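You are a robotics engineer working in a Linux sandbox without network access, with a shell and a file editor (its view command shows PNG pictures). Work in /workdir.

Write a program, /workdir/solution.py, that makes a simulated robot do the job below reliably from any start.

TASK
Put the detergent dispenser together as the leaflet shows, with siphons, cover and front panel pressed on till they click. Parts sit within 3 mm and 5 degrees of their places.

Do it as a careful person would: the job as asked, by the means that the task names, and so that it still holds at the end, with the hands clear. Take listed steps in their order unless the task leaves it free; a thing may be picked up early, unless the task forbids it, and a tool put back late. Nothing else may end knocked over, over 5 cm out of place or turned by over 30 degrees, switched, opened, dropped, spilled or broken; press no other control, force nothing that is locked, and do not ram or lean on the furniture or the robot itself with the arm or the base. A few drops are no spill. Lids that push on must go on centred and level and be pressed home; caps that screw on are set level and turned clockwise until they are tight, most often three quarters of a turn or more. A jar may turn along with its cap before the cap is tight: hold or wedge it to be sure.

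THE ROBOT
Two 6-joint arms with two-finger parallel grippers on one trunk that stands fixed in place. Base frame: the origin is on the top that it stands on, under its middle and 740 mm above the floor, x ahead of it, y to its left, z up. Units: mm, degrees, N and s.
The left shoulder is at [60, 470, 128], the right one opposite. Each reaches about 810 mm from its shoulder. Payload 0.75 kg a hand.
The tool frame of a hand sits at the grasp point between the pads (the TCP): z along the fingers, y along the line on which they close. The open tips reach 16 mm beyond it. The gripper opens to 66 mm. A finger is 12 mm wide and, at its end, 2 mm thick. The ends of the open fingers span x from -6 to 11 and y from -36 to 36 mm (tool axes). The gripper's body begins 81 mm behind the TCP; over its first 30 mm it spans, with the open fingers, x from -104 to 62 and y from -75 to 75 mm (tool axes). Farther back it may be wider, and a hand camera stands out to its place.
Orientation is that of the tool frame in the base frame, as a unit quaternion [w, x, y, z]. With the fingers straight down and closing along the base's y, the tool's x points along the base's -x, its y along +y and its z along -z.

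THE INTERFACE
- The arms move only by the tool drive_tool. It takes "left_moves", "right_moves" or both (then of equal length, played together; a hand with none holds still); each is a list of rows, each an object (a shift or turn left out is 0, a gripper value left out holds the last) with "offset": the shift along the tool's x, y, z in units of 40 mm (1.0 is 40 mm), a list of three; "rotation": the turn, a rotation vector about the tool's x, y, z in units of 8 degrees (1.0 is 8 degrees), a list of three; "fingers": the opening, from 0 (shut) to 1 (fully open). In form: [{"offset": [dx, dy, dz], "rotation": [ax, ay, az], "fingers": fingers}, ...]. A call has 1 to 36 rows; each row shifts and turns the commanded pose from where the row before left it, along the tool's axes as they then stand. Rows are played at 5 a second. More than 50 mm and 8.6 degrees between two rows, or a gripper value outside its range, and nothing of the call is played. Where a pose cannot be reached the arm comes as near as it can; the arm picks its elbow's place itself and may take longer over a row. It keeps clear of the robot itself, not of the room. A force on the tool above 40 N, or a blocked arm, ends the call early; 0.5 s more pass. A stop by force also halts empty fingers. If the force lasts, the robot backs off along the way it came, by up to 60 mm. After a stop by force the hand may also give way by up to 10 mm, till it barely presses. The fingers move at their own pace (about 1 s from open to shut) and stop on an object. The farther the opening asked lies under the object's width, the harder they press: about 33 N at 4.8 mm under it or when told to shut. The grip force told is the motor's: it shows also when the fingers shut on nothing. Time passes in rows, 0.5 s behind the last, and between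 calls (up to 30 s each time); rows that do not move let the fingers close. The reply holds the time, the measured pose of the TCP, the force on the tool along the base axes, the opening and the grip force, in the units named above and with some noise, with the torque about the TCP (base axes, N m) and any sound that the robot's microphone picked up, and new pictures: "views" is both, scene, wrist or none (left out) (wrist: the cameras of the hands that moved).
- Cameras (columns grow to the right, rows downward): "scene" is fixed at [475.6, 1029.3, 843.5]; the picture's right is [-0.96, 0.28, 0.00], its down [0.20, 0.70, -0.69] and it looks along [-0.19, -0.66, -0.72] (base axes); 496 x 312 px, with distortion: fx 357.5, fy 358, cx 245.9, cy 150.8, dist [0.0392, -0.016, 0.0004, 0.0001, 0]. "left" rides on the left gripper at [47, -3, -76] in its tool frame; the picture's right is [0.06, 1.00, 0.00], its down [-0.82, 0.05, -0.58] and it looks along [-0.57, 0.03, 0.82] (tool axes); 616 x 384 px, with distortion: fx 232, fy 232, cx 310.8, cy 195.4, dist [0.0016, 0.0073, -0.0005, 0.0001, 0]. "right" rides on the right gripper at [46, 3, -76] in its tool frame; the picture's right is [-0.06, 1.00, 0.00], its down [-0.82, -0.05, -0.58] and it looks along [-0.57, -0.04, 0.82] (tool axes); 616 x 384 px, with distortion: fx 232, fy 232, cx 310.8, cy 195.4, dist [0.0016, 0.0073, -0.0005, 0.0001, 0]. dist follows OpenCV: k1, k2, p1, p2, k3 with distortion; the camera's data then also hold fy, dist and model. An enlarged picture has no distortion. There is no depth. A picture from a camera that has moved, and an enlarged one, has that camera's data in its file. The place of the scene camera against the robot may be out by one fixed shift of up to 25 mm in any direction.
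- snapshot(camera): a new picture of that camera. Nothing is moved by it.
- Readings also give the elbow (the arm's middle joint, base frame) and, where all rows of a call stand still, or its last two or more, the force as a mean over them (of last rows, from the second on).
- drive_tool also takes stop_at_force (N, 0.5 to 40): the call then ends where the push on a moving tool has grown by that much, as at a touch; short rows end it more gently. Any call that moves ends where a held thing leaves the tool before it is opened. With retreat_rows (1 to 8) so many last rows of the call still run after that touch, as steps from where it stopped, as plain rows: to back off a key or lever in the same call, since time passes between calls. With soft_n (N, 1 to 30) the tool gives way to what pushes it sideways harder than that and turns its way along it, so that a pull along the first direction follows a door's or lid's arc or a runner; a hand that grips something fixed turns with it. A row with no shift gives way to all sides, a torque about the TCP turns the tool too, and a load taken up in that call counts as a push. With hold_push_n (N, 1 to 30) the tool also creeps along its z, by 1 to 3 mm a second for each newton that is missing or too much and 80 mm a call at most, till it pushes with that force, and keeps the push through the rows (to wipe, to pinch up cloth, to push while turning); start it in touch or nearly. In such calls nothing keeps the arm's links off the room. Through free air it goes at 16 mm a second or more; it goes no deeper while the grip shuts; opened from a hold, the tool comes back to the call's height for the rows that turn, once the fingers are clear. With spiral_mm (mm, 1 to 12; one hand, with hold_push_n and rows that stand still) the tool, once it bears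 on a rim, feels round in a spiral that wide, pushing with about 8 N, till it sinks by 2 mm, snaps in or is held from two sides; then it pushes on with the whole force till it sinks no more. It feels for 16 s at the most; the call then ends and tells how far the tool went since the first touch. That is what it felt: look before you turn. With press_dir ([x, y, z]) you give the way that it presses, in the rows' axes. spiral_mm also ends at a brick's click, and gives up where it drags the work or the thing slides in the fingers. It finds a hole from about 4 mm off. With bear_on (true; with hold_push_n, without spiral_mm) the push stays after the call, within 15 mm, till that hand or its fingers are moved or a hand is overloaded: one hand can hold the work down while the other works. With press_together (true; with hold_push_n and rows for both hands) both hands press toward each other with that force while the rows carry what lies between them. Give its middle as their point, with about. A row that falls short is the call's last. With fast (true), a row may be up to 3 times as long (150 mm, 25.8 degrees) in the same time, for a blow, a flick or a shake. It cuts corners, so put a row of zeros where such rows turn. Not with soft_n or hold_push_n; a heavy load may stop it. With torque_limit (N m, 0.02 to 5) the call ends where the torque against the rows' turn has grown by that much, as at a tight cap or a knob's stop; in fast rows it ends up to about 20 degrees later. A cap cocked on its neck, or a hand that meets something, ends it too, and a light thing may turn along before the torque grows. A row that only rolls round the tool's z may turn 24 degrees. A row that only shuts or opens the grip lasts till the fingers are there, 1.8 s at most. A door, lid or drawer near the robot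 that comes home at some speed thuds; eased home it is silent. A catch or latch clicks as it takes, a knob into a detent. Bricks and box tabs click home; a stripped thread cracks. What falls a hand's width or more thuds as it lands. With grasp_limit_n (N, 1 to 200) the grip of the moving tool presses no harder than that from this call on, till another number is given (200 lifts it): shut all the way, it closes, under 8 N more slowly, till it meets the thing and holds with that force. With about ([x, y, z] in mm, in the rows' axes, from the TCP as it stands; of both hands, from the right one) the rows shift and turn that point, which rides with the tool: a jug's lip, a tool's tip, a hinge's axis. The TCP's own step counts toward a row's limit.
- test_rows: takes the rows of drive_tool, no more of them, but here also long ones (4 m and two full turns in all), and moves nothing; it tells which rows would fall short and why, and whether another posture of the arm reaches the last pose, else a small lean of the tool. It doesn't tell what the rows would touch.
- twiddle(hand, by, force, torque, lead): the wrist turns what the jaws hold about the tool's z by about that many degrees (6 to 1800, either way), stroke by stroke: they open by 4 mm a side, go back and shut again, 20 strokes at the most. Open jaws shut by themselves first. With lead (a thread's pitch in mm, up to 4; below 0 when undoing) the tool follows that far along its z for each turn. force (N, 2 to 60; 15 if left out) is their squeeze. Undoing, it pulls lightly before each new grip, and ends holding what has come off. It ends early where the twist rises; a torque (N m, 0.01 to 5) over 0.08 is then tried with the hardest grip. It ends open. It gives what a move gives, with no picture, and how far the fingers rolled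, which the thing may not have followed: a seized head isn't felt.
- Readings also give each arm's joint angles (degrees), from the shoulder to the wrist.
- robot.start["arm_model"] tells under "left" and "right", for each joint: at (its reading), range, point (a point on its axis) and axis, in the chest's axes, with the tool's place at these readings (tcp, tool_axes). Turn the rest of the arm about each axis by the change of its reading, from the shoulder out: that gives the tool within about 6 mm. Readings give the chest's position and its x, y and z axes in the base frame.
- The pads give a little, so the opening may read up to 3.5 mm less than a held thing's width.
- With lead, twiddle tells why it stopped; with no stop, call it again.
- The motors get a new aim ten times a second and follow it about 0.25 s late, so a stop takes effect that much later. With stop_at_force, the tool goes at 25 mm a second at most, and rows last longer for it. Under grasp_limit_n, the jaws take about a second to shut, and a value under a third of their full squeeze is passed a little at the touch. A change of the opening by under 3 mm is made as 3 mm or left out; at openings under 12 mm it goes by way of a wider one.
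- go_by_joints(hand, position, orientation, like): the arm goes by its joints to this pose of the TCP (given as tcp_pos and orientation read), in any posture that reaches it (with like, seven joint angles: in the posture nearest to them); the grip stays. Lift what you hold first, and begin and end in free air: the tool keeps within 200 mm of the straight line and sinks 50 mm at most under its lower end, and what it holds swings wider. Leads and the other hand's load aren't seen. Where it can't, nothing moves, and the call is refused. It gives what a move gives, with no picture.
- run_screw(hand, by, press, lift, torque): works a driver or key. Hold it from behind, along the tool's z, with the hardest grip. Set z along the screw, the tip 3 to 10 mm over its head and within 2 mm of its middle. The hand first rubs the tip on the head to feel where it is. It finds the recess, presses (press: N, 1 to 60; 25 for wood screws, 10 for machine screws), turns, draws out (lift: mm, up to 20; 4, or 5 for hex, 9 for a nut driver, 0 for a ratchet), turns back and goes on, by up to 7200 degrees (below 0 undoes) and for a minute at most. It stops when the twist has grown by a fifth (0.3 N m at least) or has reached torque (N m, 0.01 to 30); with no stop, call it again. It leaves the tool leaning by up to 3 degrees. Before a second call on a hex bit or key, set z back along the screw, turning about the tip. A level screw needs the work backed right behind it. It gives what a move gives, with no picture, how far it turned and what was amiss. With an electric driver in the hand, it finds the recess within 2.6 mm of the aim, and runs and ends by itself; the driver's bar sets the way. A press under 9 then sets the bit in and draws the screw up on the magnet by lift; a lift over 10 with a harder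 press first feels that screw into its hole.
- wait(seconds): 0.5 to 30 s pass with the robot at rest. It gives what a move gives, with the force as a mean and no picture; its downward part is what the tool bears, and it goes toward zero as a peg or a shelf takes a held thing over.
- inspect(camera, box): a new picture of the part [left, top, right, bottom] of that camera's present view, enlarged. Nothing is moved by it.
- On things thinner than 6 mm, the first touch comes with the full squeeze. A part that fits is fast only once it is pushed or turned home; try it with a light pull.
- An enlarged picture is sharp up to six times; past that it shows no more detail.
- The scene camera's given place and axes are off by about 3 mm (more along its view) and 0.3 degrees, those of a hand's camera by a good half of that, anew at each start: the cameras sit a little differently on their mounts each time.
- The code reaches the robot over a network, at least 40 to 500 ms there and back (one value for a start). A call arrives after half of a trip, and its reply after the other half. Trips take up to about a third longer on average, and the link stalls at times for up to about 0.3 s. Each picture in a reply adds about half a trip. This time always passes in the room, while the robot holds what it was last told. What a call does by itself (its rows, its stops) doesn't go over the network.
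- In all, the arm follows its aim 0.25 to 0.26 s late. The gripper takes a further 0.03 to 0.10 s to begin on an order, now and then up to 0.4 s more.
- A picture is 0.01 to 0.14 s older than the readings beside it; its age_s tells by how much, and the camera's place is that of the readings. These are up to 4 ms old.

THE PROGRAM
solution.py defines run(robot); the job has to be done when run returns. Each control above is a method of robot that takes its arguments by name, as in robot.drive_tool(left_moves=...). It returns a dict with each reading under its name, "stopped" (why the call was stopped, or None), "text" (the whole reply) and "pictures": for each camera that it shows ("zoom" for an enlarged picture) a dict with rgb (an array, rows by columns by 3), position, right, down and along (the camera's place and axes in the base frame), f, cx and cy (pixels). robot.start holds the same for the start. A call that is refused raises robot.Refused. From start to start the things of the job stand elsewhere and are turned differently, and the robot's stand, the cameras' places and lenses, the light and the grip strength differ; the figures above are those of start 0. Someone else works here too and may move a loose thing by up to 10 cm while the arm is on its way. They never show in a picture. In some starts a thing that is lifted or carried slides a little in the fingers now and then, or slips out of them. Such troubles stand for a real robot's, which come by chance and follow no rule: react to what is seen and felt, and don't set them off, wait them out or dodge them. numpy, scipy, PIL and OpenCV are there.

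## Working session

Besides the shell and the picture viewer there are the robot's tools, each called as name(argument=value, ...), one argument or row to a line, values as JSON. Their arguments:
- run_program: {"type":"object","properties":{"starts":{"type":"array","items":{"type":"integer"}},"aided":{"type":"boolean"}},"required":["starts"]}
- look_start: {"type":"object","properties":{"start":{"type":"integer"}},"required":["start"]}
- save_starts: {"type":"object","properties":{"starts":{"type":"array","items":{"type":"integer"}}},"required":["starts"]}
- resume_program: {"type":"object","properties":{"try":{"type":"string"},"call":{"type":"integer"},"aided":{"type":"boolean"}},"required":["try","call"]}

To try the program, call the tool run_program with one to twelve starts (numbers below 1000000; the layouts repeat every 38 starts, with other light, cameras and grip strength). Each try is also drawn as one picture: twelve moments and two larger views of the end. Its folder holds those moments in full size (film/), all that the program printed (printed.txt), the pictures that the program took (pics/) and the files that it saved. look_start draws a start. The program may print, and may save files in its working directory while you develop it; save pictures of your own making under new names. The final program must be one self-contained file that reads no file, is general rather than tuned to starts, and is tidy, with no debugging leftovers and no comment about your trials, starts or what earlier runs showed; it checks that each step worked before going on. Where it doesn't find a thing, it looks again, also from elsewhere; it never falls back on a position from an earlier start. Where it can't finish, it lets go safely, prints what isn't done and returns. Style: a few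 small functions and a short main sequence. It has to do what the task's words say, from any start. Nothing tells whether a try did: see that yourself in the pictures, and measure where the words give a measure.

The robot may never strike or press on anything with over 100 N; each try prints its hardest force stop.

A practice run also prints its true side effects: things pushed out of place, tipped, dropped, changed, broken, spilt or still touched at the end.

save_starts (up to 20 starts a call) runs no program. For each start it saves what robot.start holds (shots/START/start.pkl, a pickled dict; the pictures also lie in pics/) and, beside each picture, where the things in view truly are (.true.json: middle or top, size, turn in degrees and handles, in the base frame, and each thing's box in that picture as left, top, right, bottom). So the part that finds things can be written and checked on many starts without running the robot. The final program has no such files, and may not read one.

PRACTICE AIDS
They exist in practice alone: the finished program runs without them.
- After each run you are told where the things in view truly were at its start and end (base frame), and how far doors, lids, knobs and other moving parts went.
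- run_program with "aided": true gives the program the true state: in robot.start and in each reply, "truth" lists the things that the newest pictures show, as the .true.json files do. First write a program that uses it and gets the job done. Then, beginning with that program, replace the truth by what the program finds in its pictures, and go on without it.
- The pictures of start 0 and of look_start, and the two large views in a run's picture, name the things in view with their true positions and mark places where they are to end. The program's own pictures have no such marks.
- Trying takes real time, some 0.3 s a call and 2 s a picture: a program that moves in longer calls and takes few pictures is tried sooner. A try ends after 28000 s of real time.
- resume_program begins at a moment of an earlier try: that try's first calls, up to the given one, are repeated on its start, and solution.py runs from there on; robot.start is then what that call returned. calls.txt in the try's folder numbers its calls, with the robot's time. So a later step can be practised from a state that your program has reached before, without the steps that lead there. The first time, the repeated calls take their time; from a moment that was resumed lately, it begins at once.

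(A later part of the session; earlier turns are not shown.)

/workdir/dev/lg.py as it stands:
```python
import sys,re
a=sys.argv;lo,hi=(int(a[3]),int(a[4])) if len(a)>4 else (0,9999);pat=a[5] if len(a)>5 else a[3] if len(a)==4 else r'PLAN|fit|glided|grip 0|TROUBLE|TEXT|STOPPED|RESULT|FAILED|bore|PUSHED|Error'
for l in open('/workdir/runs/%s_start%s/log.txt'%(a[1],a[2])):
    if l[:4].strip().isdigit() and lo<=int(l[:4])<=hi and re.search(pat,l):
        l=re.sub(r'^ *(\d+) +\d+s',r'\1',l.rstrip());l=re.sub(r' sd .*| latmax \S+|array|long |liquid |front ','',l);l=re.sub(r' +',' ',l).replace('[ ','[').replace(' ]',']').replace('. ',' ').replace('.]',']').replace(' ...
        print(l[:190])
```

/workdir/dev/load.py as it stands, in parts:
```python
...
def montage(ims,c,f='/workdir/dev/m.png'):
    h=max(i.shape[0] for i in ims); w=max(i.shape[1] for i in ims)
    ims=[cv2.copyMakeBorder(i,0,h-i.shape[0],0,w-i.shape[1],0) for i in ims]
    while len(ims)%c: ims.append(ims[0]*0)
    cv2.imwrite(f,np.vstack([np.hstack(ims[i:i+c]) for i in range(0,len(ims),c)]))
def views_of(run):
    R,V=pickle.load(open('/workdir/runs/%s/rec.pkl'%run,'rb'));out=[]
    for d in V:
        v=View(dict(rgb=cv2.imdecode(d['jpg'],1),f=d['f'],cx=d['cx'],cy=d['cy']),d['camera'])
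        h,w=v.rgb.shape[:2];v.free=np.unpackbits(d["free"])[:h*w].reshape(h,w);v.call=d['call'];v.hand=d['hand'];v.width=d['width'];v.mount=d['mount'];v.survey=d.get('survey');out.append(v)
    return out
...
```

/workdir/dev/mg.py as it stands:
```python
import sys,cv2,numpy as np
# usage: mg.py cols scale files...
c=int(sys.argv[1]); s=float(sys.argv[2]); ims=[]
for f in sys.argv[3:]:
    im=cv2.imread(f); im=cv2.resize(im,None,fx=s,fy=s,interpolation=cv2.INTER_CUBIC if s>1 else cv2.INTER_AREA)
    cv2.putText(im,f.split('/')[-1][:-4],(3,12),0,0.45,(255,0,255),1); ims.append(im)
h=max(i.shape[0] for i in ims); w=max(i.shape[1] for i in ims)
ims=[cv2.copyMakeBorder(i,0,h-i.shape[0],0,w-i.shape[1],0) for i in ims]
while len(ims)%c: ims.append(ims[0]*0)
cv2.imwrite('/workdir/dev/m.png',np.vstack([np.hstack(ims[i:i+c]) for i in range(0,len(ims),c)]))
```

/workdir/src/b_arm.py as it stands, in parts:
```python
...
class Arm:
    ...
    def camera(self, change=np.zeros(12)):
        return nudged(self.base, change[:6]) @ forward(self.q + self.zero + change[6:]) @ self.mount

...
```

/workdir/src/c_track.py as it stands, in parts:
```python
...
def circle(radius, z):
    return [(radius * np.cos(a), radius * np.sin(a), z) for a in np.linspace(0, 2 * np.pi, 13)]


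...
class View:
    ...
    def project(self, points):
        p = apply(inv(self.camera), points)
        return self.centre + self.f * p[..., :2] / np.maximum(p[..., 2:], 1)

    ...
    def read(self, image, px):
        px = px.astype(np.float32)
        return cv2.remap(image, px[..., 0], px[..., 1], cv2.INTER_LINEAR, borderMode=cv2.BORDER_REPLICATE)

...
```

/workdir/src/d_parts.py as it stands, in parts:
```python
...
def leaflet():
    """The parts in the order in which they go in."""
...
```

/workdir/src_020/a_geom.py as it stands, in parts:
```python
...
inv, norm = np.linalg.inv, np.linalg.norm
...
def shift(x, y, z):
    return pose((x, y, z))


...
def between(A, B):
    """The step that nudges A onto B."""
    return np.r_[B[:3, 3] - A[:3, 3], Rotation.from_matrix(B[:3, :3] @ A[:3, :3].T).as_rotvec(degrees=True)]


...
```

run_program(
  starts=[34,39,8,33],
  aided=true,
)

```text
start 34: the program ran to its end; ended at 2250 s after 1104 calls; force stops 0; side effects: none; picture: runs/021_start34/film.png
truly, at the start (base frame, mm): long divider middle [457.0, 392.0, 19.0], turned -8.0 degrees; liquid baffle middle [467.0, 332.0, 38.0], turned -45.0 degrees; softener insert middle [283.0, 42.0, 31.0], turned -135.0 degrees; bleach insert middle [243.0, 121.0, 31.0], turned 144.0 degrees; softener siphon middle [179.0, 213.0, 19.0], turned -91.0 degrees; bleach siphon middle [112.0, 156.0, 19.0], turned -4.0 degrees; insert cover middle [148.0, 14.0, 24.0], turned -135.0 degrees; front panel middle [568.0, 434.0, 47.0], turned 135.0 degrees; detergent dispenser middle [356.0, 224.0, 37.0], turned -135.0 degrees; grey work board middle [343.0, 237.0, 12.0], turned -135.0 degrees
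truly, at the end (base frame, mm): long divider middle [356.0, 211.0, 39.0], turned 135.0 degrees; liquid baffle middle [388.0, 243.0, 42.0], turned 45.0 degrees; softener insert middle [298.0, 215.0, 35.0], turned 45.0 degrees; bleach insert middle [362.0, 151.0, 35.0], turned 45.0 degrees; bleach siphon middle [362.0, 151.0, 37.0], turned 110.0 degrees; insert cover middle [329.0, 185.0, 71.0], turned 45.0 degrees; front panel middle [280.0, 298.0, 48.0], turned -135.0 degrees; detergent dispenser middle [357.0, 221.0, 37.0], turned -135.0 degrees; grey work board middle [343.0, 235.0, 12.0], turned -135.0 degrees; dispenser leaflet middle [549.0, 67.0, 133.0], turned -135.0 degrees
long divider: the long divider does not go in; looking again
softener insert: the softener insert isn't where it was expected; looking again
bleach siphon: the bleach siphon isn't where it was expected; looking again
The dispenser is put together.

start 39: the program ran to its end; ended at 658 s after 294 calls; force stops 0; side effects: none; picture: runs/021_start39/film.png
truly, at the start (base frame, mm): long divider middle [466.0, 362.0, 28.0], turned 135.0 degrees; liquid baffle middle [465.0, 331.0, 38.0], turned -45.0 degrees; softener insert middle [283.0, 42.0, 31.0], turned -135.0 degrees; bleach insert middle [197.0, 98.0, 31.0], turned -40.0 degrees; softener siphon middle [185.0, 204.0, 19.0], turned 158.0 degrees; bleach siphon middle [129.0, 132.0, 19.0], turned -147.0 degrees; insert cover middle [148.0, 14.0, 24.0], turned -135.0 degrees; front panel middle [625.0, 469.0, 22.0], turned 136.0 degrees; detergent dispenser middle [356.0, 224.0, 37.0], turned -135.0 degrees; grey work board middle [343.0, 237.0, 12.0], turned -135.0 degrees
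truly, at the end (base frame, mm): long divider middle [347.0, 208.0, 39.0], turned -53.0 degrees; liquid baffle middle [465.0, 331.0, 38.0], turned -45.0 degrees; softener insert middle [283.0, 43.0, 31.0], turned -135.0 degrees; bleach insert middle [197.0, 99.0, 31.0], turned -40.0 degrees; softener siphon middle [184.0, 205.0, 19.0], turned 158.0 degrees; bleach siphon middle [129.0, 132.0, 19.0], turned -148.0 degrees; insert cover middle [148.0, 15.0, 24.0], turned -135.0 degrees; front panel middle [626.0, 470.0, 22.0], turned 135.0 degrees; detergent dispenser middle [356.0, 224.0, 37.0], turned -136.0 degrees; grey work board middle [343.0, 237.0, 12.0], turned -135.0 degrees; dispenser leaflet middle [546.0, 53.0, 133.0], turned -133.0 degrees
long divider: the fingers met something before the long divider; looking again
Not done: long divider, liquid baffle, bleach insert, softener insert, bleach siphon, softener siphon, cover, front panel

start 8: the program ran to its end; ended at 1166 s after 679 calls; force stops 0; side effects: none; picture: runs/021_start8/film.png
truly, at the start (base frame, mm): long divider middle [522.0, 325.0, 19.0], turned -54.0 degrees; liquid baffle middle [467.0, 332.0, 38.0], turned -45.0 degrees; softener insert middle [312.0, 56.0, 31.0], turned -17.0 degrees; bleach insert middle [219.0, 106.0, 31.0], turned -135.0 degrees; softener siphon middle [165.0, 215.0, 19.0], turned -145.0 degrees; bleach siphon middle [131.0, 152.0, 29.0], turned -135.0 degrees; insert cover middle [148.0, 14.0, 24.0], turned -135.0 degrees; front panel middle [574.0, 450.0, 25.0], turned -47.0 degrees; detergent dispenser middle [356.0, 224.0, 37.0], turned -135.0 degrees; grey work board middle [343.0, 237.0, 12.0], turned -135.0 degrees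; dispenser leaflet middle [563.0, 46.0, 133.0], turned -136.0 degrees
truly, at the end (base frame, mm): long divider middle [356.0, 213.0, 39.0], turned 135.0 degrees; liquid baffle middle [389.0, 245.0, 42.0], turned 45.0 degrees; softener insert middle [299.0, 217.0, 35.0], turned -135.0 degrees; bleach insert middle [363.0, 154.0, 35.0], turned -135.0 degrees; softener siphon middle [299.0, 217.0, 37.0], turned 99.0 degrees; bleach siphon middle [363.0, 154.0, 37.0], turned 21.0 degrees; insert cover middle [329.0, 186.0, 71.0], turned 45.0 degrees; front panel middle [280.0, 300.0, 48.0], turned -135.0 degrees; detergent dispenser middle [357.0, 223.0, 37.0], turned -135.0 degrees; grey work board middle [343.0, 237.0, 12.0], turned -135.0 degrees; dispenser leaflet middle [563.0, 46.0, 133.0], turned -136.0 degrees
softener siphon: the softener siphon isn't where it was expected; looking again
The dispenser is put together.

start 33: the program ran to its end; ended at 3586 s after 1762 calls; force stops 0; side effects: none; picture: runs/021_start33/film.png
truly, at the start (base frame, mm): long divider middle [516.0, 382.0, 35.0], turned -45.0 degrees; liquid baffle middle [467.0, 332.0, 38.0], turned -45.0 degrees; softener insert middle [279.0, 60.0, 31.0], turned 60.0 degrees; bleach insert middle [228.0, 133.0, 31.0], turned -37.0 degrees; softener siphon middle [192.0, 190.0, 19.0], turned -94.0 degrees; bleach siphon middle [131.0, 125.0, 19.0], turned -162.0 degrees; insert cover middle [148.0, 14.0, 24.0], turned -135.0 degrees; front panel middle [616.0, 458.0, 25.0], turned 155.0 degrees; detergent dispenser middle [356.0, 224.0, 37.0], turned -135.0 degrees; grey work board middle [343.0, 237.0, 12.0], turned -135.0 degrees
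truly, at the end (base frame, mm): long divider middle [355.0, 213.0, 39.0], turned -38.0 degrees; liquid baffle middle [390.0, 247.0, 42.0], turned -137.0 degrees; softener insert middle [221.0, 143.0, 31.0], turned -137.0 degrees; bleach insert middle [360.0, 154.0, 35.0], turned -136.0 degrees; softener siphon middle [196.0, 191.0, 19.0], turned -23.0 degrees; bleach siphon middle [131.0, 124.0, 19.0], turned -119.0 degrees; insert cover middle [150.0, 16.0, 24.0], turned -135.0 degrees; front panel middle [618.0, 459.0, 25.0], turned 155.0 degrees; detergent dispenser middle [358.0, 225.0, 37.0], turned -136.0 degrees; grey work board middle [345.0, 238.0, 12.0], turned -135.0 degrees; dispenser leaflet middle [550.0, 66.0, 133.0], turned -135.0 degrees
softener insert: the softener insert isn't where it was expected; looking again
softener insert: the softener insert isn't where it was expected; looking again
softener insert: the softener insert isn't where it was expected; looking again
softener insert: the softener insert isn't where it was expected; looking again
softener insert: the softener insert lies where it can't be gripped; looking again
<string>:11: UserWarning: Gimbal lock detected. Setting third angle to zero since it is not possible to uniquely determine all angles.
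softener insert: the softener insert isn't where it was expected; looking again
softener insert: the softener insert isn't where it was expected; looking again
softener insert: the softener insert isn't where it was expected; looking again
softener insert: the softener insert isn't where it was expected; looking again
softener insert: the softener insert isn't where it was expected; looking again
softener insert: the softener insert isn't where it was expected; looking again
softener insert: the softener insert isn't where it was expected; looking again
softener insert: the softener insert does not go in; looking again
softener insert: the softener insert does not go in; looking again
Not done: softener insert, bleach siphon, softener siphon, cover, front panel
```

```bash
cd /workdir; python3 dev/lg.py 021 33 0 175 'fit|glided|TROUBLE|STOPPED|RESULT|PUSHED|FAILED' | cut -c1-170 | head -50
```

```text
30 fit divider m0.65 n426 [-225.1 -6.2 14.3] [-90 -1.6 0.3] step [0.6 -0.6 2.6 -1.4 -0.9 0.2] err [-0.3 -0.4 3.3]
37 glided left 1.1 off [-0.2 0.8 1.1 0 0 -0] w16.7 16.7:3 13.7:1 7.7:4 5.2:3 1.1:3
42 fit divider m0.56 n629 [5.7 -0.1 71.8] [-79 1.8 -1.1] step [0.6 0.8 -2.9 1.6 0.6 -0] err [-0.1 -0.4 0.8]
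50 fit divider m0.57 n569 [7.8 0.1 70.1] [-79.1 0.2 -1] step [-0.1 0 -0.1 0 1.3 0.1] err [-0.3 -0.5 0.1]
56 glided left -0.3 off [0.2 -0.3 -0.3 -0.1 0 0.1] w1.9 9.9:2 6.3:3 1.7:4 -0.3:1
61 fit divider m0.63 n561 [7.4 0.4 57.2] [-86.9 -0.3 0.1] step [-1.4 -0.1 0.9 -0.2 1.3 2.7] err [0.2 0 1.2]
73 glided left 1.5 off [1.3 0.7 1.5 0 -0.1 -0] w2.7 10.0:5 5.4:5 1.9:5 1.5:4
79 fit divider m0.54 n501 [6.9 -0.7 42.6] [-88.1 0.5 0.3] step [-4 -1.4 -0.9 0.6 1 4.5] err [-1 -0.6 0.6]
97 glided left 3.4 off [0.2 0 3.4 0.1 0 0.1] w3.2 14.6:6 10.8:5 6.2:6 3.3:9 3.3:10 3.3:14 3.4:2
102 fit divider m0.56 n760 [8.2 -0.3 15.5] [-86 -0.9 0] step [0.1 -0.4 0.7 -1 -0.1 3.9] err [0.4 -1.1 0.5]
102 fit divider m0.56 n760 [8.2 -0.2 15.5] [-86 -0.9 0] step [0.2 -0.2 0.1 -0.9 -0.1 4] err [0.4 -1.1 0.5]
102 RESULT divider True [0.22 -0.26 0.11 -0.86 -0.08 4] False (([7.8, 1.2, 39]), -42.0, 0, [15.0, 63.0])
105 fit baffle m0.65 n232 [-155.5 -5.1 11.9] [90.7 0.2 0.1] step [-0.7 -0.3 0.1 -0.6 0.5 0.8] err [-0.6 -0.5 0.9]
111 glided left 1.0 off [-0.6 1 1 0.1 0.1 -0.2] w17.3 15.7:3 6.8:3 1.0:3
115 fit baffle m0.43 n176 [-34.4 1.2 78.1] [18.3 -1.8 0.3] step [4.2 0.4 4.1 0.9 -1.4 -0.3] err [1.6 0.3 4.1]
118 fit baffle m0.49 n174 [-42.5 -1.2 68.6] [17.5 3 0.2] step [-2.7 -2.2 -0.9 -0.5 2.7 -0.6] err [0.6 -0.6 2.5]
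130 glided left -1.1 off [0.2 -0.8 -1.1 -0.3 0 0.1] w1.9 12.6:3 10.1:3 5.8:3 1.6:4 -1.1:2
134 fit baffle m0.49 n193 [-38.3 0.3 54.3] [0.3 -1.3 0.4] step [-0.5 -1 -1.6 0.3 -1.5 -0.1] err [-0.8 -1.8 1.3]
141 glided left -0.1 off [-0.1 0.3 -0.1 0.1 -0.1 0] w1.9 10.0:3 6.7:3 4.1:4 -0.1:4
143 fit baffle m0.49 n169 [-38.4 0 43.2] [0 0.8 0.1] step [-0.6 -1 -0.1 0.3 0.8 -0] err [-1.3 -1.9 1.2]
153 glided left 4.4 off [-0.3 0.1 4.4 0.5 0.1 0.3] w1.9 20.0:4 16.8:3 11.4:3 8.4:4 4.6:6 4.3:13 4.4:3
158 fit baffle m0.58 n257 [-37.1 0.4 14.9] [0.2 -0.9 0.2] step [1.3 -0.1 -0.9 -0.3 -1 -0.1] err [0 -0.9 -0.1]
158 fit baffle m0.58 n261 [-36.9 0.4 14.9] [0.2 -0.9 0.2] step [1.1 0.4 -0.5 0.2 -0.9 0.2] err [0.2 -0.9 -0.1]
158 RESULT baffle True [1.12 0.37 -0.53 0.22 -0.94 0.19] False (([-37.5, 1.2, 42]), -136.0, 0, [15.0, 69.0])
161 fit bleach insert m0.64 n388 [155.5 -28.1 11] [99.4 -1 -0] step [-1.4 4.9 -1.6 0.3 2.7 1.3] err [0.7 4.4 -0]
166 glided left 0.1 off [-1.1 0.1 0.1 0.1 0.3 -0.3] w66.0 14.8:4 5.4:4 0.1:3
173 fit bleach insert m0.42 n740 [47.2 43.5 77.1] [0.3 -0.1 0.8] step [-0.2 -1 -0.6 0.3 0.3 0.3] err [-0.3 1 1.1]
```

```bash
cd /workdir; python3 dev/lg.py 021 39 0 300 'PLAN|fit|glided|TROUBLE|STOPPED|RESULT|PUSHED|FAILED' | cut -c1-170 | head -40
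```

```text
21 PLAN divider grip 8 [-177 -26.4 49.5] [-180 -7.6 -179.9] to [8 0 35.4] [-90 0 0] True q [-16 17 103 5 57 114] [-65 24 104 46 81 -132]
25 fit divider m0.76 n402 [-196.8 -26 16.5] [90.1 0.2 59.7] step [0.6 0.4 -0.2 -0.1 -0.9 0] err [-0.7 0.4 0.7]
25 fit divider m0.72 n394 [-155.2 -25.9 40.2] [-89.9 -0.2 119.8] step [0.4 0.5 -0.1 -0.1 -0.4 0] err [-0.6 0.4 0.3]
35 glided left -0.5 off [0.1 -0.3 -0.5 0 0 0] w23.7 20.3:3 16.2:3 13.8:2 9.3:3 6.1:3 1.5:3 -0.5:2
41 fit divider m0.69 n454 [6.3 -1.5 74.2] [-101 -0.4 -0.2] step [-2.2 0 -0.6 0 -0.2 -0] err [0 0.3 1.2]
44 fit divider m0.69 n448 [8.5 -0.1 68.4] [-101.2 0.1 0] step [-0.1 -0.4 0 -0.1 -0.2 0] err [0 -0.6 0.4]
53 glided left 0.2 off [0 -0.6 0.2 0.1 0 0.1] w8.6 10.7:3 7.2:3 2.3:2 0.2:3
56 fit divider m0.66 n395 [7.7 0.8 57] [-93.6 0 -0.2] step [0 0.1 0.1 0.1 0 -3.5] err [0 -0.4 1]
68 glided left -0.4 off [-0.7 -0.1 -0.4 -0.2 0.4 -0.1] w8.6 9.9:4 5.8:4 2.1:5 -0.4:4
70 fit divider m0.62 n351 [4.7 -0.4 44.6] [-89.8 -0.8 -8.3] step [-1.8 -0.1 1.6 -0.8 7.9 -3.1] err [1.8 0.3 1.4]
70 PUSHED 3.0
84 glided left -0.6 off [-0.9 0.3 -0.6 0.1 0.2 -0.1] w8.6 9.3:2 6.8:3 5.5:5 3.3:4 1.8:5 -0.6:6
89 fit divider m0.25 n576 [5.4 -0.4 34.2] [-89.8 -0.1 -0.1] step [-1.6 -0.8 3.3 -0.2 -0.1 0.2] err [0.5 0 19.2]
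89 fit divider m0.61 n566 [3.8 -0.4 15.6] [-91.6 -0.4 -1.4] step [-4.2 -0.4 0.2 -0.4 1.4 -1.6] err [-0.5 0.1 0.6]
89 PLAN divider grip 1 [4 -23.2 51.8] [-91.6 -0.4 178.6] to [8 0 15.4] [-90 0 0] True q [-40 10 111 -2 58 6] [-39 10 112 -3 58 5]
93 fit divider m0.60 n621 [3.4 -0.4 15] [-92.7 0.2 -0.3] step [-0.4 0.1 -0.7 0.6 -1.1 -1.1] err [-1.4 -0.2 -0]
99 glided left -0.2 off [0.3 1.2 -0.2 -0.1 0 0] w17.2 14.6:3 5.8:3 -0.2:4
103 fit divider m0.52 n628 [8.4 -0.1 75.3] [-79.2 0 -0.2] step [-0.4 -0.3 0 -0.1 0.2 -0.1] err [-0.8 0.2 0.3]
106 fit divider m0.52 n633 [8.7 -0.3 70.8] [-79.1 0 -0.1] step [-0.5 0 0 0 0.3 -0] err [-1.1 0.7 0.8]
119 glided left 0.0 off [0.4 0.9 0 0.3 -0.1 0.1] w1.9 12.8:3 11.0:4 8.5:3 3.3:2 0.0:3
124 fit divider m0.64 n522 [7.2 -0.4 56.6] [-86.6 -0.5 -1.3] step [-2.5 0.1 0.9 -0.5 1.4 2.4] err [-0.1 0.1 0.6]
136 glided left -0.4 off [1 0 -0.4 -0.1 -0.2 0] w2.7 10.0:5 5.3:4 2.0:3 -0.4:3
138 fit divider m0.47 n495 [7.9 3.5 43.4] [-89.5 1.9 0] step [-4.1 3.2 0.6 2.2 1.4 2.8] err [0.1 3 1.4]
138 PUSHED 4.4
148 fit divider m0.64 n508 [5.6 -0.2 59.1] [-89.2 -0.2 -0.9] step [-3.3 -2.7 0.9 -0.8 2 3.5] err [0.3 0.9 2.1]
148 PUSHED 2.4
160 glided left 1.0 off [2 -0.7 1 0 -0.2 -0] w1.9 9.9:5 7.6:3 3.2:5 1.0:5
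170 fit divider m0.61 n534 [12.7 0 43.5] [-93.2 0.2 2] step [-0.5 0.6 0.5 0.3 -0.1 0.5] err [0.6 1 2.5]
187 glided left 5.7 off [2.9 0.1 5.7 0.3 -0.1 -0.2] w2.1 22.1:6 19.5:6 14.5:6 11.2:6 6.6:6 5.6:13 5.7:3
192 fit divider m0.49 n771 [12.1 -1.1 15.5] [-92.5 -0.9 0.2] step [1.2 -1.6 -1.7 -1.3 -0.1 -2.3] err [0.7 0.3 0.5]
192 fit divider m0.49 n770 [12.1 -1.1 15.5] [-92.5 -0.9 0.2] step [4.1 -1.1 0.1 -0.9 -0.2 -2.5] err [0.7 0.3 0.5]
192 PLAN divider grip 20 [13 22.4 51.2] [-92.5 -0.9 -179.8] to [8 0 15.4] [-90 0 0] True q [-40 18 100 -3 63 8] [-40 18 100 -3 62 6]
195 fit divider m0.51 n659 [12 -0.8 15.6] [-92.6 -0.7 -0] step [-0.1 0.3 0.1 0.2 0.2 -0.1] err [0.7 0.5 0.6]
207 glided left 17.2 off [-7.8 -0.2 17.2 0.8 0.3 0.4] w17.2 17.6:8 17.2:1
207 TROUBLE the fingers met something before the divider
293 RESULT divider False False (([17.7, -1.7, 39]), -53.0, 0, [15.0, 63.0])
```

```bash
cd /workdir; cat > dev/t24.py <<'E'
exec(open('/workdir/dev/load.py').read())
ims=[]
for run,c,pts in (('021_start33',42,[(8,-94,52),(-80,0,52)]),('021_start33',61,[(8,-94,52)]),('021_start39',56,[(8,-94,52)]),('021_start33',158,[(8,-94,52),(4,0,52)])):
    v=[v for v in views_of(run) if v.call==c][0]
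    for p in pts:
        k=8;x,y=v.project(np.array(p,float)).astype(int);im=cv2.resize(v.rgb[y-28:y+28,x-28:x+28,::-1],None,fx=k,fy=k,interpolation=cv2.INTER_CUBIC)
        for z in (45,51,57,63.3):
            for q in ([(3,-91.3,z),(13,-91.3,z),(3,-97.3,z),(13,-97.3,z)] if p[1] else [(-76.5,5,z),(-76.5,-5,z)] if p[0]<0 else [(1,5,z),(1,-5,z)]):
                u=((v.project(np.array(q))-(x-28,y-28)+.5)*k).astype(int);cv2.circle(im,tuple(u),2,{45:(255,0,0),51:(0,0,255),57:(0,200,0),63.3:(255,0,255)}[z],-1)
        ims.append(im)
montage(ims,3)
E
python3 dev/t24.py
```

```text
(no output)
```

View /workdir/dev/m.png

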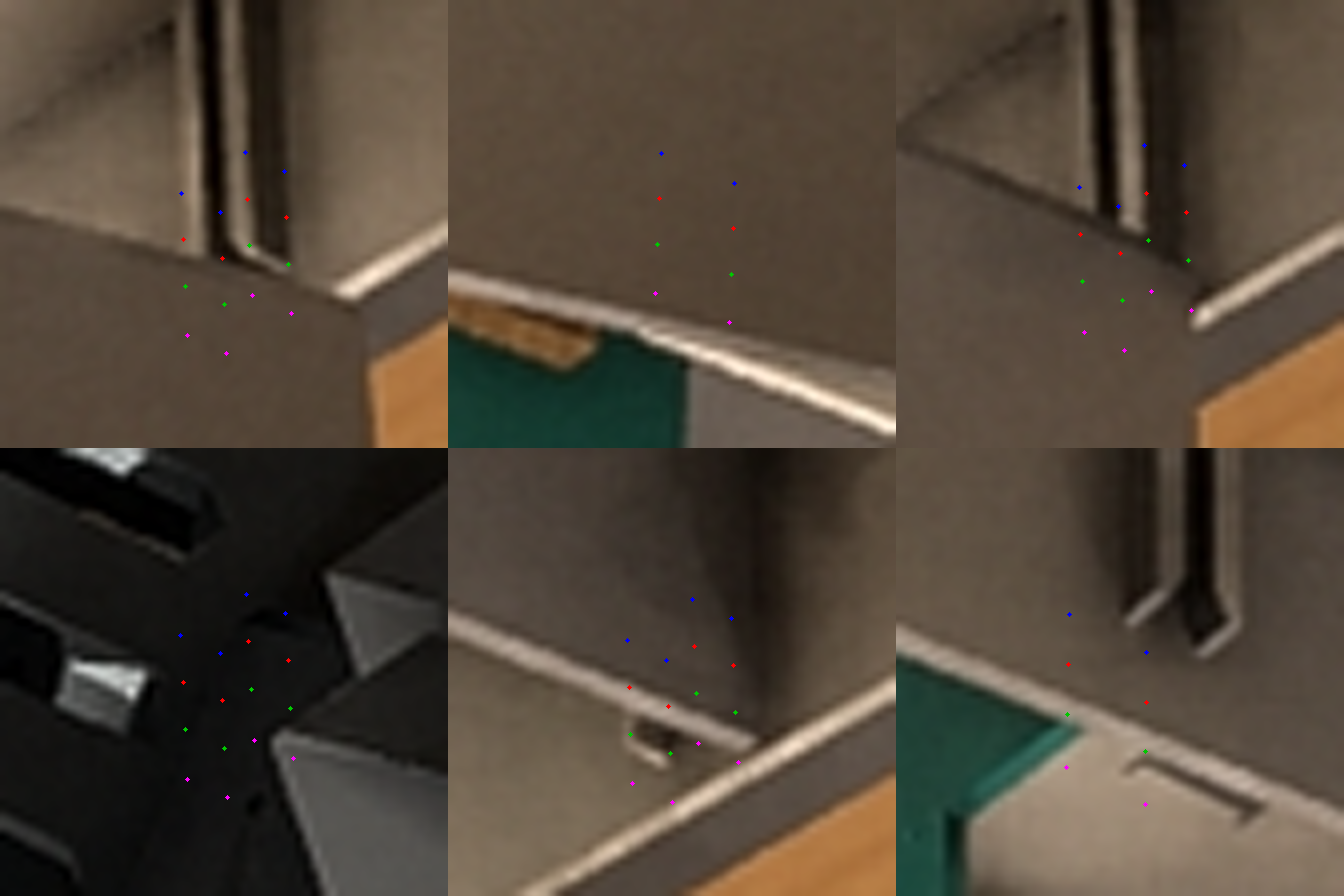

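```bash
cd /workdir; python3 dev/lg.py 021 39 193 210 . | cut -c1-150; python3 - <<'E'
import pickle,numpy as np
np.set_printoptions(precision=1,suppress=True,linewidth=200)
REC,V=pickle.load(open('/workdir/runs/021_start39/rec.pkl','rb'))
for m in REC:
    if m[0]=='move' and 192<=m[1]<=208: print(m[1],m[6][:3,3],m[5],m[7],'q-want',m[4]-m[3],'aim-q',m[8]-m[4])
E
python3 dev/lg.py 021 33 175 420 'PLAN|fit|TROUBLE|STOPPED|RESULT|PUSHED|FAILED|FOUND softener i' | cut -c1-170 | head -30
```

```text
194 locate l m0.62 n670 [-1.3 0.3 -0.2 0 0 -0.1]
195 locate r m0.56 n875 [-0.2 -0.2 1.4 0.1 -0.1 0]
195 fit divider m0.51 n659 [12 -0.8 15.6] [-92.6 -0.7 -0] step [-0.1 0.3 0.1 0.2 0.2 -0.1] err [0.7 0.5 0.6]
205 settled [-5.34 -0.42 -0.31 0.01 0.04 0.6]
207 glided left 17.2 off [-7.8 -0.2 17.2 0.8 0.3 0.4] w17.2 17.6:8 17.2:1
207 TROUBLE the fingers met something before the divider
193 [ -8.7  22.8 101.9] [ 0.7 -8.5 -1.1] 65.9 q-want [ 2.3  0.2 -0.4  1.4  0.2 -0.1] aim-q [-2.3  0.4 -0.2 -1.2 -0.2  0.4]
197 [-6.  21.9 73.9] [-0.8  0.8  3.4] 17.2 q-want [ 2.1  0.2 -0.4  1.3  0.4 -0.6] aim-q [-2.1  0.4  0.5 -1.1 -0.3 -0. ]
198 [-1.3 22.3 72.1] [-1.   8.  -0.2] 17.2 q-want [ 1.5  0.2 -0.1  1.2 -0.1 -0.7] aim-q [-1.6 -0.6  0.4 -1.1 -0.   0.8]
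199 [-0.6 22.  72.3] [-0.8  5.  -2.5] 17.2 q-want [ 1.5  0.2 -0.   0.9 -0.  -0. ] aim-q [-1.6 -0.6 -0.  -0.9  0.1  0.3]
200 [ 2.8 22.3 72.5] [-0.8  3.5 -2.4] 17.2 q-want [ 1.2  0.2 -0.1  0.4 -0.  -0. ] aim-q [-1.4 -0.6  0.  -0.4 -0.   0. ]
201 [ 3.  22.3 72.7] [-0.4  4.4 -2.6] 17.2 q-want [ 1.3  0.1 -0.   0.3 -0.   0. ] aim-q [-1.4 -0.5 -0.  -0.3  0.  -0.1]
202 [ 3.9 23.1 73. ] [-1.3  7.1 -1.8] 17.2 q-want [ 1.1  0.   0.1  0.4 -0.3  0.1] aim-q [-1.2 -0.5 -0.1 -0.4  0.3 -0. ]
203 [ 5.2 22.4 72.9] [-1.2  3.2 -0.3] 17.2 q-want [ 1.   0.   0.1  0.3 -0.1  0.2] aim-q [-1.1 -0.  -0.  -0.3  0.2 -0.1]
204 [ 6.8 22.8 73.1] [-1.1  1.5 -1.2] 17.2 q-want [ 0.7  0.   0.   0.3 -0.1 -0. ] aim-q [-0.9 -0.  -0.4 -0.3  0.2 -0.2]
205 [ 7.8 22.5 73. ] [-0.7  6.3 -0.1] 17.2 q-want [ 0.7  0.   0.1  0.  -0.1  0.1] aim-q [-0.8  0.  -0.1 -0.1  0.2 -0.1]
206 [ 6.5 23.  69. ] [-2.   4.   8.1] 16.8 q-want [ 0.7 -0.7  0.2  0.4 -0.3  0.1] aim-q [-1.   1.1  0.2 -0.3  0.1 -0. ]
207 [ 5.3 22.4 68.6] [0.1 5.  0.6] 17.2 q-want [ 0.2 -0.1  0.2 -0.1 -0.1  0.3] aim-q [-0.2  0.1 -0.2  0.1  0.1 -0.3]
180 fit bleach insert m0.47 n742 [46.5 45.4 69.5] [-0.4 0 0] step [0.1 -1.1 -0.1 -0.1 -0.1 0.2] err [-0.3 -0.3 1.5]
205 fit bleach insert m0.58 n645 [46.4 46.4 16.7] [0 -1.2 0.3] step [0.3 0 0.2 -0.1 -1 -0.2] err [-0.7 0.6 1.7]
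205 fit bleach insert m0.58 n646 [46.4 46.4 16.7] [0 -1.2 0.3] step [0.4 1.4 1.3 0.3 -1.2 -0] err [-0.7 0.6 1.6]
205 RESULT bleach insert True [0.38 1.43 1.26 0.34 -1.16 -0.04] False (([46.7, 45.7, 35]), -136.0, 0, [15.0, 55.0])
205 PLAN softener insert grip 0 [170.2 54.3 52.7] [-164.6 -0.7 177.9] to [46 -45 15.4] [180 0 0] True q [-62 25 89 -1 64 58] [-46 6 117 -3 56 -90]
208 fit softener insert m0.08 n391 [168.3 60.4 12.6] [17.2 1.1 1.2] step [-1.1 4.8 -0.1 -1 0.1 1.8] err [16.7 56.1 1.6]
208 TROUBLE the softener insert isn't where it was expected
240 FOUND softener insert [151.5 4.7 12.9] [17.1 0.7 -3.2] mid [151.4 5.8 32.9] truth (([152., 4., 31]), 62.0, 0, [11.0, 51.0])
240 PLAN softener insert grip 1 [151.4 7 52.9] [17.1 0.7 176.8] to [46 -45 15.4] [0 0 0] True q [-60 19 100 -5 63 -122] [-46 6 119 -4 54 -92]
245 fit softener insert m0.55 n395 [152 4.2 11.5] [16.9 0.7 -0] step [0.5 -0.5 -1.4 3 0.9 -0.3] err [0.2 0.3 0.5]
258 fit softener insert m0.46 n736 [48.5 -45.3 77.3] [1.3 -0.2 -1] step [0.3 0.2 1 -1.3 -0.2 0.1] err [1 2 2.3]
264 fit softener insert m0.44 n734 [47.2 -45 70.7] [0.2 0.1 -0.4] step [0 0.1 0.1 -1.4 0 0] err [0.6 1.4 1.7]
292 fit softener insert m0.41 n559 [34.3 -46.4 77] [0.9 27.7 1.3] step [-11.8 -1 7.5 -0.3 27.6 0.9] err [1.2 -0.5 1.7]
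292 PUSHED 24.2
322 fit softener insert m0.26 n604 [41.7 -45.6 61] [0.3 8.9 -0.7] step [-3.2 -1.4 -9 -1.3 9.5 0.2] err [3.8 -0.5 -12.2]
322 TROUBLE the softener insert isn't where it was expected
365 FOUND softener insert [162.2 -38.9 12.2] [-18.9 -1.1 1.9] mid [161.6 -39.4 32.1] truth (([159.8, -40.6, 31]), 26.0, 0, [11.0, 51.0])
365 PLAN softener insert grip 88 [161 -39.9 52.1] [-18.9 -1.1 -178.1] to [46 -45 15.4] [0 0 0] True q [-64 9 114 -4 53 -90] [-46 6 119 -3 54 -91]
371 fit softener insert m0.57 n391 [160 -41.4 11.5] [-19.5 1 -0.2] step [-2.1 -2.5 -0.7 -1.3 2.7 -0.7] err [0.6 -0.8 0.5]
386 fit softener insert m0.43 n748 [49.1 -42.2 77.3] [1.3 -0.5 -1.7] step [0.4 0.3 0.7 -1.1 -0.3 0.1] err [1.5 1 2.3]
392 fit softener insert m0.44 n744 [46.6 -45.3 70] [-0.3 -0.2 0.8] step [0 0.8 -0.1 -0.2 0 -0.1] err [1.3 0.7 1]
```

```bash
cd /workdir; python3 dev/lg.py 021 33 420 1800 'fit|TROUBLE|FOUND softener i|FAILED' | grep -B2 TROUBLE | cut -c1-160 | grep -v '^--' | head -36; for s in 34 8; do echo == $s; python3 dev/lg.py 021 $s 0 1800 'fit|TROUBLE|FAILED' | grep -B1 TROUBLE | grep -v '^--'| cut -c1-160;python3 dev/lg.py 021 $s 0 1800 'RESULT|PUSHED' | cut -c1-100; done
```

```text
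421 fit softener insert m0.31 n753 [43.5 -45.2 62] [1.4 6.5 -2.2] step [-2.8 0 -9.3 -2.7 6.5 1.4] err [4.8 1.8 -13.2]
447 fit softener insert m0.28 n787 [53.5 -46.3 68.7] [0 -3 2.1] step [7.2 -0.3 -0.8 -0.7 -3 1.3] err [13.6 1.3 -16.4]
447 TROUBLE the softener insert isn't where it was expected
555 fit softener insert m0.31 n578 [37.9 -43.5 76.2] [-177.8 -19.4 -1.3] step [-8.7 1.2 5.9 -0.5 19.2 1.8] err [2.8 3.2 2]
579 fit softener insert m0.24 n620 [41.4 -45.8 60.9] [179.9 -8.4 -0.4] step [-4.2 0.2 -9.8 -0.1 8.8 0.8] err [2.7 1 -10.3]
579 TROUBLE the softener insert isn't where it was expected
631 FOUND softener insert [158.2 -41.3 55.7] [-19.7 -3.9 174.5] mid [158.9 -43.6 35.8] truth (([159.8, -42 , 31]), 26.0, 0, [11.0, 51.0])
631 TROUBLE the softener insert lies where it can't be gripped
697 fit softener insert m0.58 n405 [191.9 -150.5 46.7] [-123.6 89.3 129.5] step [-3.9 -0.7 -2.7 -1.3 0.9 1.8] err [5.1 -1.7 1.5]
704 fit softener insert m0.25 n425 [189.3 -149.5 48.6] [-86.6 86.4 167.5] step [-2.7 1 1.9 -3 -0.6 -1] err [2.8 -0.6 2.3]
704 TROUBLE the softener insert isn't where it was expected
800 fit softener insert m0.43 n737 [46.5 -44.7 70.2] [0.2 -0.4 0.4] step [0 1.1 0.3 0.4 0 0.2] err [1.1 1.4 1.2]
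829 fit softener insert m0.27 n618 [47.2 -45.4 66.6] [-0.4 7.5 -0.4] step [1.7 0.2 -2.7 0.1 7.6 -0.2] err [8.8 0.9 -6.6]
829 TROUBLE the softener insert isn't where it was expected
907 fit softener insert m0.45 n742 [47.1 -44.6 69.6] [0.2 -0.1 0.6] step [0 0.3 0.3 -1.1 0 0.1] err [0.3 1.3 2.6]
934 fit softener insert m0.24 n630 [47.2 -46.5 66.3] [-0.4 7.1 0.6] step [1.1 -0.9 -3.4 -0.4 7.2 -0.4] err [8.7 -0.6 -6.8]
934 TROUBLE the softener insert isn't where it was expected
986 FOUND softener insert [135.1 -35 51.9] [129.3 83 144.9] mid [154.3 -40.2 49.9] truth (([156.3, -39.8, 31]), -153.0, 0, [11.0, 51.0])
992 fit softener insert m0.26 n423 [144.5 -32.3 46.1] [57.9 88.2 75.7] step [9.4 2.7 -5.7 -3.9 -5.3 -2.4] err [7.3 1.4 15.3]
992 TROUBLE the softener insert isn't where it was expected
1086 fit softener insert m0.31 n750 [43.4 -45.8 62.7] [-179 -6.9 0.4] step [-2.4 -1.1 -7.7 -1.1 6.8 1.3] err [4.9 0.6 -12.5]
1113 fit softener insert m0.22 n669 [46.4 -46.6 63.8] [179.8 -4.8 0.9] step [-0.4 -1.7 -5.9 -1.9 5.1 1.2] err [9.2 -0.8 -21.3]
1113 TROUBLE the softener insert isn't where it was expected
1170 FOUND softener insert [133.5 -32.3 52.3] [125.4 82.2 143.6] mid [152.4 -38.4 50.1] truth (([154.1, -37.7, 31]), 25.0, 0, [11.0, 51.0])
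1176 fit softener insert m0.32 n253 [129.5 -31.3 54.1] [116.6 79 135.2] step [-4 1.1 1.8 3.4 0.4 -0.5] err [-5.8 0.3 20.4]
1176 TROUBLE the softener insert isn't where it was expected
1281 fit softener insert m0.32 n745 [43.9 -47 63] [-179.1 -7.5 0.4] step [-2.1 -1 -7.1 -1.3 7.3 1.5] err [5.5 -0.7 -11.2]
1303 fit softener insert m0.22 n656 [53.9 -47.4 67.4] [180 3.7 0.2] step [7.7 -2.1 -2.6 -1.5 -3.7 1.4] err [14.4 -1.1 -15.7]
1303 TROUBLE the softener insert isn't where it was expected
1527 fit softener insert m0.38 n561 [45.1 -46.4 71.6] [179.6 -2.3 2.3] step [-1.6 -0.5 0 0.7 2.5 0.3] err [0.6 0.6 0.5]
1541 fit softener insert m0.41 n583 [46.7 -44.2 68.6] [-179.8 1.6 -2.3] step [1.9 1.1 -1.1 3.2 -2.1 0.9] err [1.7 1.9 -0.4]
1551 TROUBLE the softener insert does not go in
1728 fit softener insert m0.41 n560 [47.1 -44.6 69.2] [1.5 -0.4 -1.3] step [-0.3 -0.5 -0.5 0.6 -0.5 0.3] err [0.2 2.1 1.2]
1743 fit softener insert m0.41 n577 [47.8 -43.2 68.5] [0.7 -2.3 2.1] step [2 1.1 -0.8 3 -2.5 1] err [1 3 0.5]
1751 TROUBLE the softener insert does not go in
== 34
257 fit divider m0.58 n489 [7.6 -0.1 46.3] [-89.8 -0.9 0.3] step [0 -0.1 0 1.6 -0.1 -2.6] err [-1.8 2 0.3]
267 TROUBLE the divider does not go in
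654 fit softener insert m0.06 n426 [195.9 73.5 12.8] [179.9 1.4 0.5] step [15.5 3.4 1.1 -0.6 -1.1 -0.1] err [61 74.6 1.8]
654 TROUBLE the softener insert isn't where it was expected
768 fit bleach siphon m0.00 n92 [214 -117 11.4] [-149.9 -0.1 0.6] step [0.1 -0.4 -1.8 -0.8 -0.5 0] err [-37.1 13.6 -36.1]
768 TROUBLE the bleach siphon isn't where it was expected
129 PUSHED 5.7
257 PUSHED 2.4
364 PUSHED 5.0
437 RESULT divider True [0.33 0.47 -0.24 -0.11 0.57 0.4] False (([9.2, 1.2, 39]), 135.0, 0, [15.0, 6
553 PUSHED 7.8
600 RESULT baffle True [-0.29 0.07 0.11 0.5 0.08 0.3] False (([-37.5, 1.2, 42]), 45.0, 1, [15.0, 69.
651 RESULT bleach insert True [-0.29 0.82 -0.11 -0.12 0.23 0.02] False (([46.7, 47.1, 35]), 45.0, 0,
724 RESULT softener insert True [-0.1 0.82 -0.3 -0.04 0.4 0.26] False (([46 , -42.7, 35]), 45.0, 0, 
890 RESULT bleach siphon True [0.35 0.23 0.18 -0.61 -0.83 -0] True (([46 , 47.8, 37]), 110.0, 0, [19
983 RESULT softener siphon True [-0.11 0.59 0.35 -0.53 -0.43 -0] True (([46.7, -42 , 37]), 143.0, 0,
1029 RESULT cover True [-0.17 1.02 0.71 0.1 -0.12 0.08] True (([46 , 1.2, 71]), 45.0, 0, [58.0, 83.0
1103 RESULT panel True [0 -0.46 -0.11 -0.11 0.01 -0.15] True (([0 , -114.1, 48]), -135.0, 0, [12.0, 
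== 8
351 fit softener siphon m0.01 n92 [146.2 -118.7 19.6] [-10.1 0 90.5] step [1 -0.1 0.1 0.7 -0.1 -0.5] err [-90.9 19.9 0.4]
351 TROUBLE the softener siphon isn't where it was expected
118 RESULT divider True [-0.87 0.55 -0.18 0.13 1.5 -0.02] False (([7.8, 1.2, 39]), 135.0, 0, [15.0, 
178 RESULT baffle True [0.47 0.29 0.2 -0.42 0.17 0.31] False (([-37.5, 1.2, 42]), 45.0, 0, [15.0, 69
228 RESULT bleach insert True [0 0.73 -0.04 -0.34 -0.55 0.46] False (([45.3, 47.1, 35]), -134.0, 0, 
275 RESULT softener insert True [-0.59 1.28 -0.12 -0.06 -0.02 -0.27] False (([44.5, -42.7, 35]), -13
336 RESULT bleach siphon True [-0.27 0.95 0.68 0.09 0.04 -0] True (([45.3, 47.1, 37]), 21.0, 0, [19.
492 RESULT softener siphon True [0.06 0.33 0.49 -0.27 -0.19 0] True (([45.3, -42 , 37]), 99.0, 0, [1
537 RESULT cover True [-0.1 0.63 0.65 0.11 -0.17 0.1] True (([46 , 1.2, 71]), 45.0, 0, [58.0, 83.0])
606 PUSHED 4.6
619 PUSHED 9.6
678 RESULT panel True [-0.13 -1.79 -0.12 -1.27 0.2 -0.35] True (([0 , -114.1, 48]), -135.0, 0, [12.0
```

```bash
cd /workdir; python3 dev/lg.py 021 34 725 800 'PLAN|fit|glided|grip 0|TROUBLE|TEXT|FOUND bleach s' | cut -c1-170; echo; python3 dev/lg.py 021 8 575 680 | cut -c1-170
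```

```text
729 fit bleach siphon m0.79 n92 [233.3 -140.2 19.7] [-137.4 0 90.7] step [-1.8 1.9 -0.5 0.5 0.5 1] err [-2.7 0.2 0.5]
735 fit bleach siphon m0.80 n92 [234.5 -141.4 19.9] [-138 0 91.3] step [1.1 -1.1 0.2 -0.5 -0.4 -0.6] err [-1.4 -0.9 0.5]
735 PLAN bleach siphon grip 13 [212.9 -117.4 28.7] [132 46.3 -179.9] to [214.8 -116.7 11.4] [-150 0 0] False q [-57 24 112 -39 78 144] [-106 8 132 55 57 49]
738 fit bleach siphon m0.74 n92 [233.6 -140.9 19.9] [-137.9 0 90.7] step [-0.8 0.5 0 0.5 0.4 0.2] err [-2.3 -0.4 0.7]
749 glided left 1.6 off [1.9 -0.3 3.8 -0.2 -0.6 -0.1] w28.3 14.1:4 10.1:4 6.9:4 3.4:6 1.8:7 1.6:9 1.6:-0
751 grip 0 -> 14.9
756 fit bleach siphon m0.81 n37 [217.9 -117.9 44.5] [-150.1 0.1 -3.2] step [-0.9 -0.7 3.9 2.3 1.5 0.1] err [0.5 -1.9 2]
763 glided left 9.8 off [-0.8 0 9.8 0.2 0.3 0.1] w14.2 17.1:3 12.1:4 9.9:7 9.8:11 9.8:-1
768 fit bleach siphon m0.00 n92 [214 -117 11.4] [-149.9 -0.1 0.6] step [0.1 -0.4 -1.8 -0.8 -0.5 0] err [-37.1 13.6 -36.1]
768 TROUBLE the bleach siphon isn't where it was expected
772 TEXT heard: thud
791 FOUND bleach siphon [252.8 -171.2 19.4] [-116.2 -0.2 84.7] mid [237.2 -163.5 21] truth (([236.9, -162.9, 19]), 110.0, 89, [8.0, 30.0])
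797 fit bleach siphon m0.79 n85 [254.1 -171.1 19.7] [-116.9 -0.3 89.9] step [1.3 0.2 0.3 -2.3 -4.6 -0.7] err [1.6 -0.3 0.7]

579 glided left -0.5 off [-0.1 0.5 -0.5 -0.2 0 -0.1] w25.9 13.2:3 4.1:4 -0.5:3
580 grip 0 -> 15.4
584 fit panel m0.63 n551 [0.9 -116.1 58.3] [-0.1 -2.2 0] step [1.3 -0.4 -1.7 0.1 -2.1 0.1] err [0.3 -1.3 0.3]
589 fit panel m0.62 n556 [-1 -114.3 54.7] [-0.2 0.3 -0.3] step [-0.3 -0.5 0.5 0.1 0.1 0.1] err [-0.1 -0.7 -0.3]
599 glided left 35.9 off [1.3 0.8 35.9 0.4 -0.3 -0.2] w15.4 43.6:3 39.6:3 37.4:10 36.9:12 35.9:11 35.8:13 35.9:-0
606 fit panel m0.64 n551 [-2.2 -114.2 56] [0 2.8 -1] step [-2.7 -1.7 -0.1 -1.1 2.7 -0] err [0.2 -1.6 -0.1]
606 PUSHED 4.6
616 glided left 33.7 off [2.1 0.3 33.7 0.2 -0.3 -0.2] w15.4 39.5:3 37.4:8 37.1:9 36.5:11 35.1:11 33.6:13 33.7:-1
619 fit panel m0.63 n515 [-5.4 -115.8 56.2] [-0.1 5.2 -0.8] step [-5 -2.2 0.3 -1.5 5.4 -0] err [-0.1 -1.9 0.1]
619 PUSHED 9.6
625 glided left 37.6 off [0.3 1 37.6 0.2 -0.2 0.1] w15.4 45.0:2 41.0:3 38.0:5 37.5:15 37.6:1
629 fit panel m0.63 n525 [-1.1 -115.1 54.6] [0.4 0.5 -0.3] step [-0.4 -2 -0.2 -1.4 0.4 0.1] err [-0.1 -1.5 -0.4]
635 glided left 37.4 off [0.1 1.3 37.4 0.5 0 -0] w15.4 43.9:2 39.7:3 37.6:5 37.3:17 37.4:4
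639 fit panel m0.64 n529 [-0.1 -114.7 55.4] [0.3 0.3 0.3] step [-0.1 -1.8 -0.5 -1.3 0.1 0.1] err [0.1 -2.2 0.4]
645 glided left 37.4 off [-0.2 1.2 37.4 0.3 0.2 -0.2] w15.4 45.2:3 41.4:3 37.5:6 37.2:17 37.4:2
650 fit panel m0.62 n535 [0.2 -112.9 54.9] [0 -0.2 0.7] step [0.2 -1.1 -0.6 -0.8 -0.2 0.1] err [0.8 -1.4 -0.1]
666 glided left 5.6 off [-0.2 0.4 5.6 0.4 0.1 0.1] w15.4 18.1:3 14.3:3 10.0:3 5.8:3 5.3:12 5.2:15 5.6:-1
672 TEXT heard: snap
673 glided left 8.5 off [-0.5 0.3 8.5 0.5 0.2 0] w15.4 9.5:2 9.2:11 9.2:15 9.1:16 9.0:21 8.2:24 8.5:-2
678 fit panel m0.66 n514 [0 -114.5 11.3] [-0.3 0.1 -0.2] step [-0.2 -0.8 -0.6 -0.6 -0.1 -0.3] err [0.1 -1.7 -0.7]
678 fit panel m0.67 n640 [-0.1 -115.8 11.3] [-0.4 0.2 -1.3] step [-0.1 -1.8 -0.1 -1.3 0.2 -0.3] err [0 -2.3 -0.7]
678 RESULT panel True [-0.13 -1.79 -0.12 -1.27 0.2 -0.35] True (([0 , -114.1, 48]), -135.0, 0, [12.0, 84.0])
```

```bash
cd /workdir; cat > dev/t25.py <<'E'
exec(open('/workdir/dev/load.py').read())
P={p.name:p for p in leaflet()}
for run in sys.argv[1:]:
    V=views_of(run);F=pickle.load(open('runs/%s/fits.pkl'%run,'rb'));by={}
    for c,name,vi,guess,spread,others,k,T,m,tr in F:
        if np.ndim(spread)==2 and m>.35:
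            v=V[vi[0]];tool=v.camera@inv(v.mount)@shift(0,0,10)
            D=inv(tool)@T@inv(guess)@tool;by.setdefault((name,round(v.width/3)),[]).append(between(np.eye(4),D)[[1,3,5]])
    for n,d in by.items(): print(run[-2:],n,len(d),'y rx rz med',np.median(d,0).round(1),'sd',np.std(d,0).round(1))
E
python3 dev/t25.py 021_start8 021_start34 021_start33 021_start39; python3 dev/mg.py 2 1 runs/021_start34/v0756_fit_0.jpg runs/021_start34/v0768_fit_0.jpg runs/021_start8/v0639_fit_0.jpg runs/021_start8/v0639_fit_1.jpg
```

```text
t8 ('long divider', 3) 5 y rx rz med [-0.4  0.2  0.2] sd [0.1 0.2 0.2]
t8 ('liquid baffle', 1) 4 y rx rz med [-0.3 -0.5 -0.3] sd [0.  0.  0.1]
t8 ('bleach insert', 17) 2 y rx rz med [ 0.1 -1.1 -0.1] sd [0. 0. 0.]
t8 ('softener insert', 17) 2 y rx rz med [-0.5  0.3 -0.3] sd [0.  0.  0.1]
t8 ('bleach siphon', 5) 2 y rx rz med [-0.3  0.1 -0. ] sd [0. 0. 0.]
t8 ('softener siphon', 5) 4 y rx rz med [-0.2 -0.3 -0. ] sd [0.  0.3 0.1]
t8 ('cover', 4) 2 y rx rz med [-0.5 -0.1 -0.2] sd [0.1 0.  0. ]
t8 ('front panel', 5) 8 y rx rz med [-0.6  0.9 -0.2] sd [0.1 0.6 0.2]
34 ('long divider', 3) 20 y rx rz med [-1.3 -1.3  1.6] sd [1.1 2.1 2.2]
34 ('liquid baffle', 1) 9 y rx rz med [ 1.9 -1.2 -0.2] sd [1.5 0.5 0.2]
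34 ('bleach insert', 17) 2 y rx rz med [-1.1  0.1 -0.3] sd [0.  0.1 0. ]
34 ('softener insert', 17) 2 y rx rz med [-1.  -0.4  0. ] sd [0.  0.  0.1]
34 ('bleach siphon', 5) 4 y rx rz med [-1.   0.2  0. ] sd [0.  0.1 0. ]
34 ('softener siphon', 5) 3 y rx rz med [-1.  -0.8 -0. ] sd [0.  0.4 0.1]
34 ('cover', 4) 2 y rx rz med [-1.  -0.1 -0.1] sd [0.1 0.  0. ]
34 ('front panel', 5) 4 y rx rz med [-1.2 -0.9 -0. ] sd [0.1 0.2 0.1]
33 ('long divider', 1) 4 y rx rz med [-0.5 -1.1 -1.4] sd [1.  0.4 1.9]
33 ('liquid baffle', 1) 4 y rx rz med [-1.2 -0.3  0.2] sd [0.1 0.1 0.2]
33 ('bleach insert', 17) 2 y rx rz med [-1.1 -0.1 -0.2] sd [0.  0.2 0. ]
33 ('softener insert', 17) 15 y rx rz med [-0.9 -1.1 -0.1] sd [0.4 0.7 0.1]
33 ('softener insert', 16) 2 y rx rz med [-0.7  0.  -0.6] sd [0.4 1.4 0.2]
33 ('softener insert', 1) 15 y rx rz med [-0.7 -1.1  0.2] sd [0.5 1.1 0.7]
39 ('long divider', 3) 4 y rx rz med [0.5 1.1 1. ] sd [0.1 1.3 1. ]
39 ('long divider', 1) 6 y rx rz med [ 0.6 -0.8 -1.5] sd [0.8 0.8 1.4]
```

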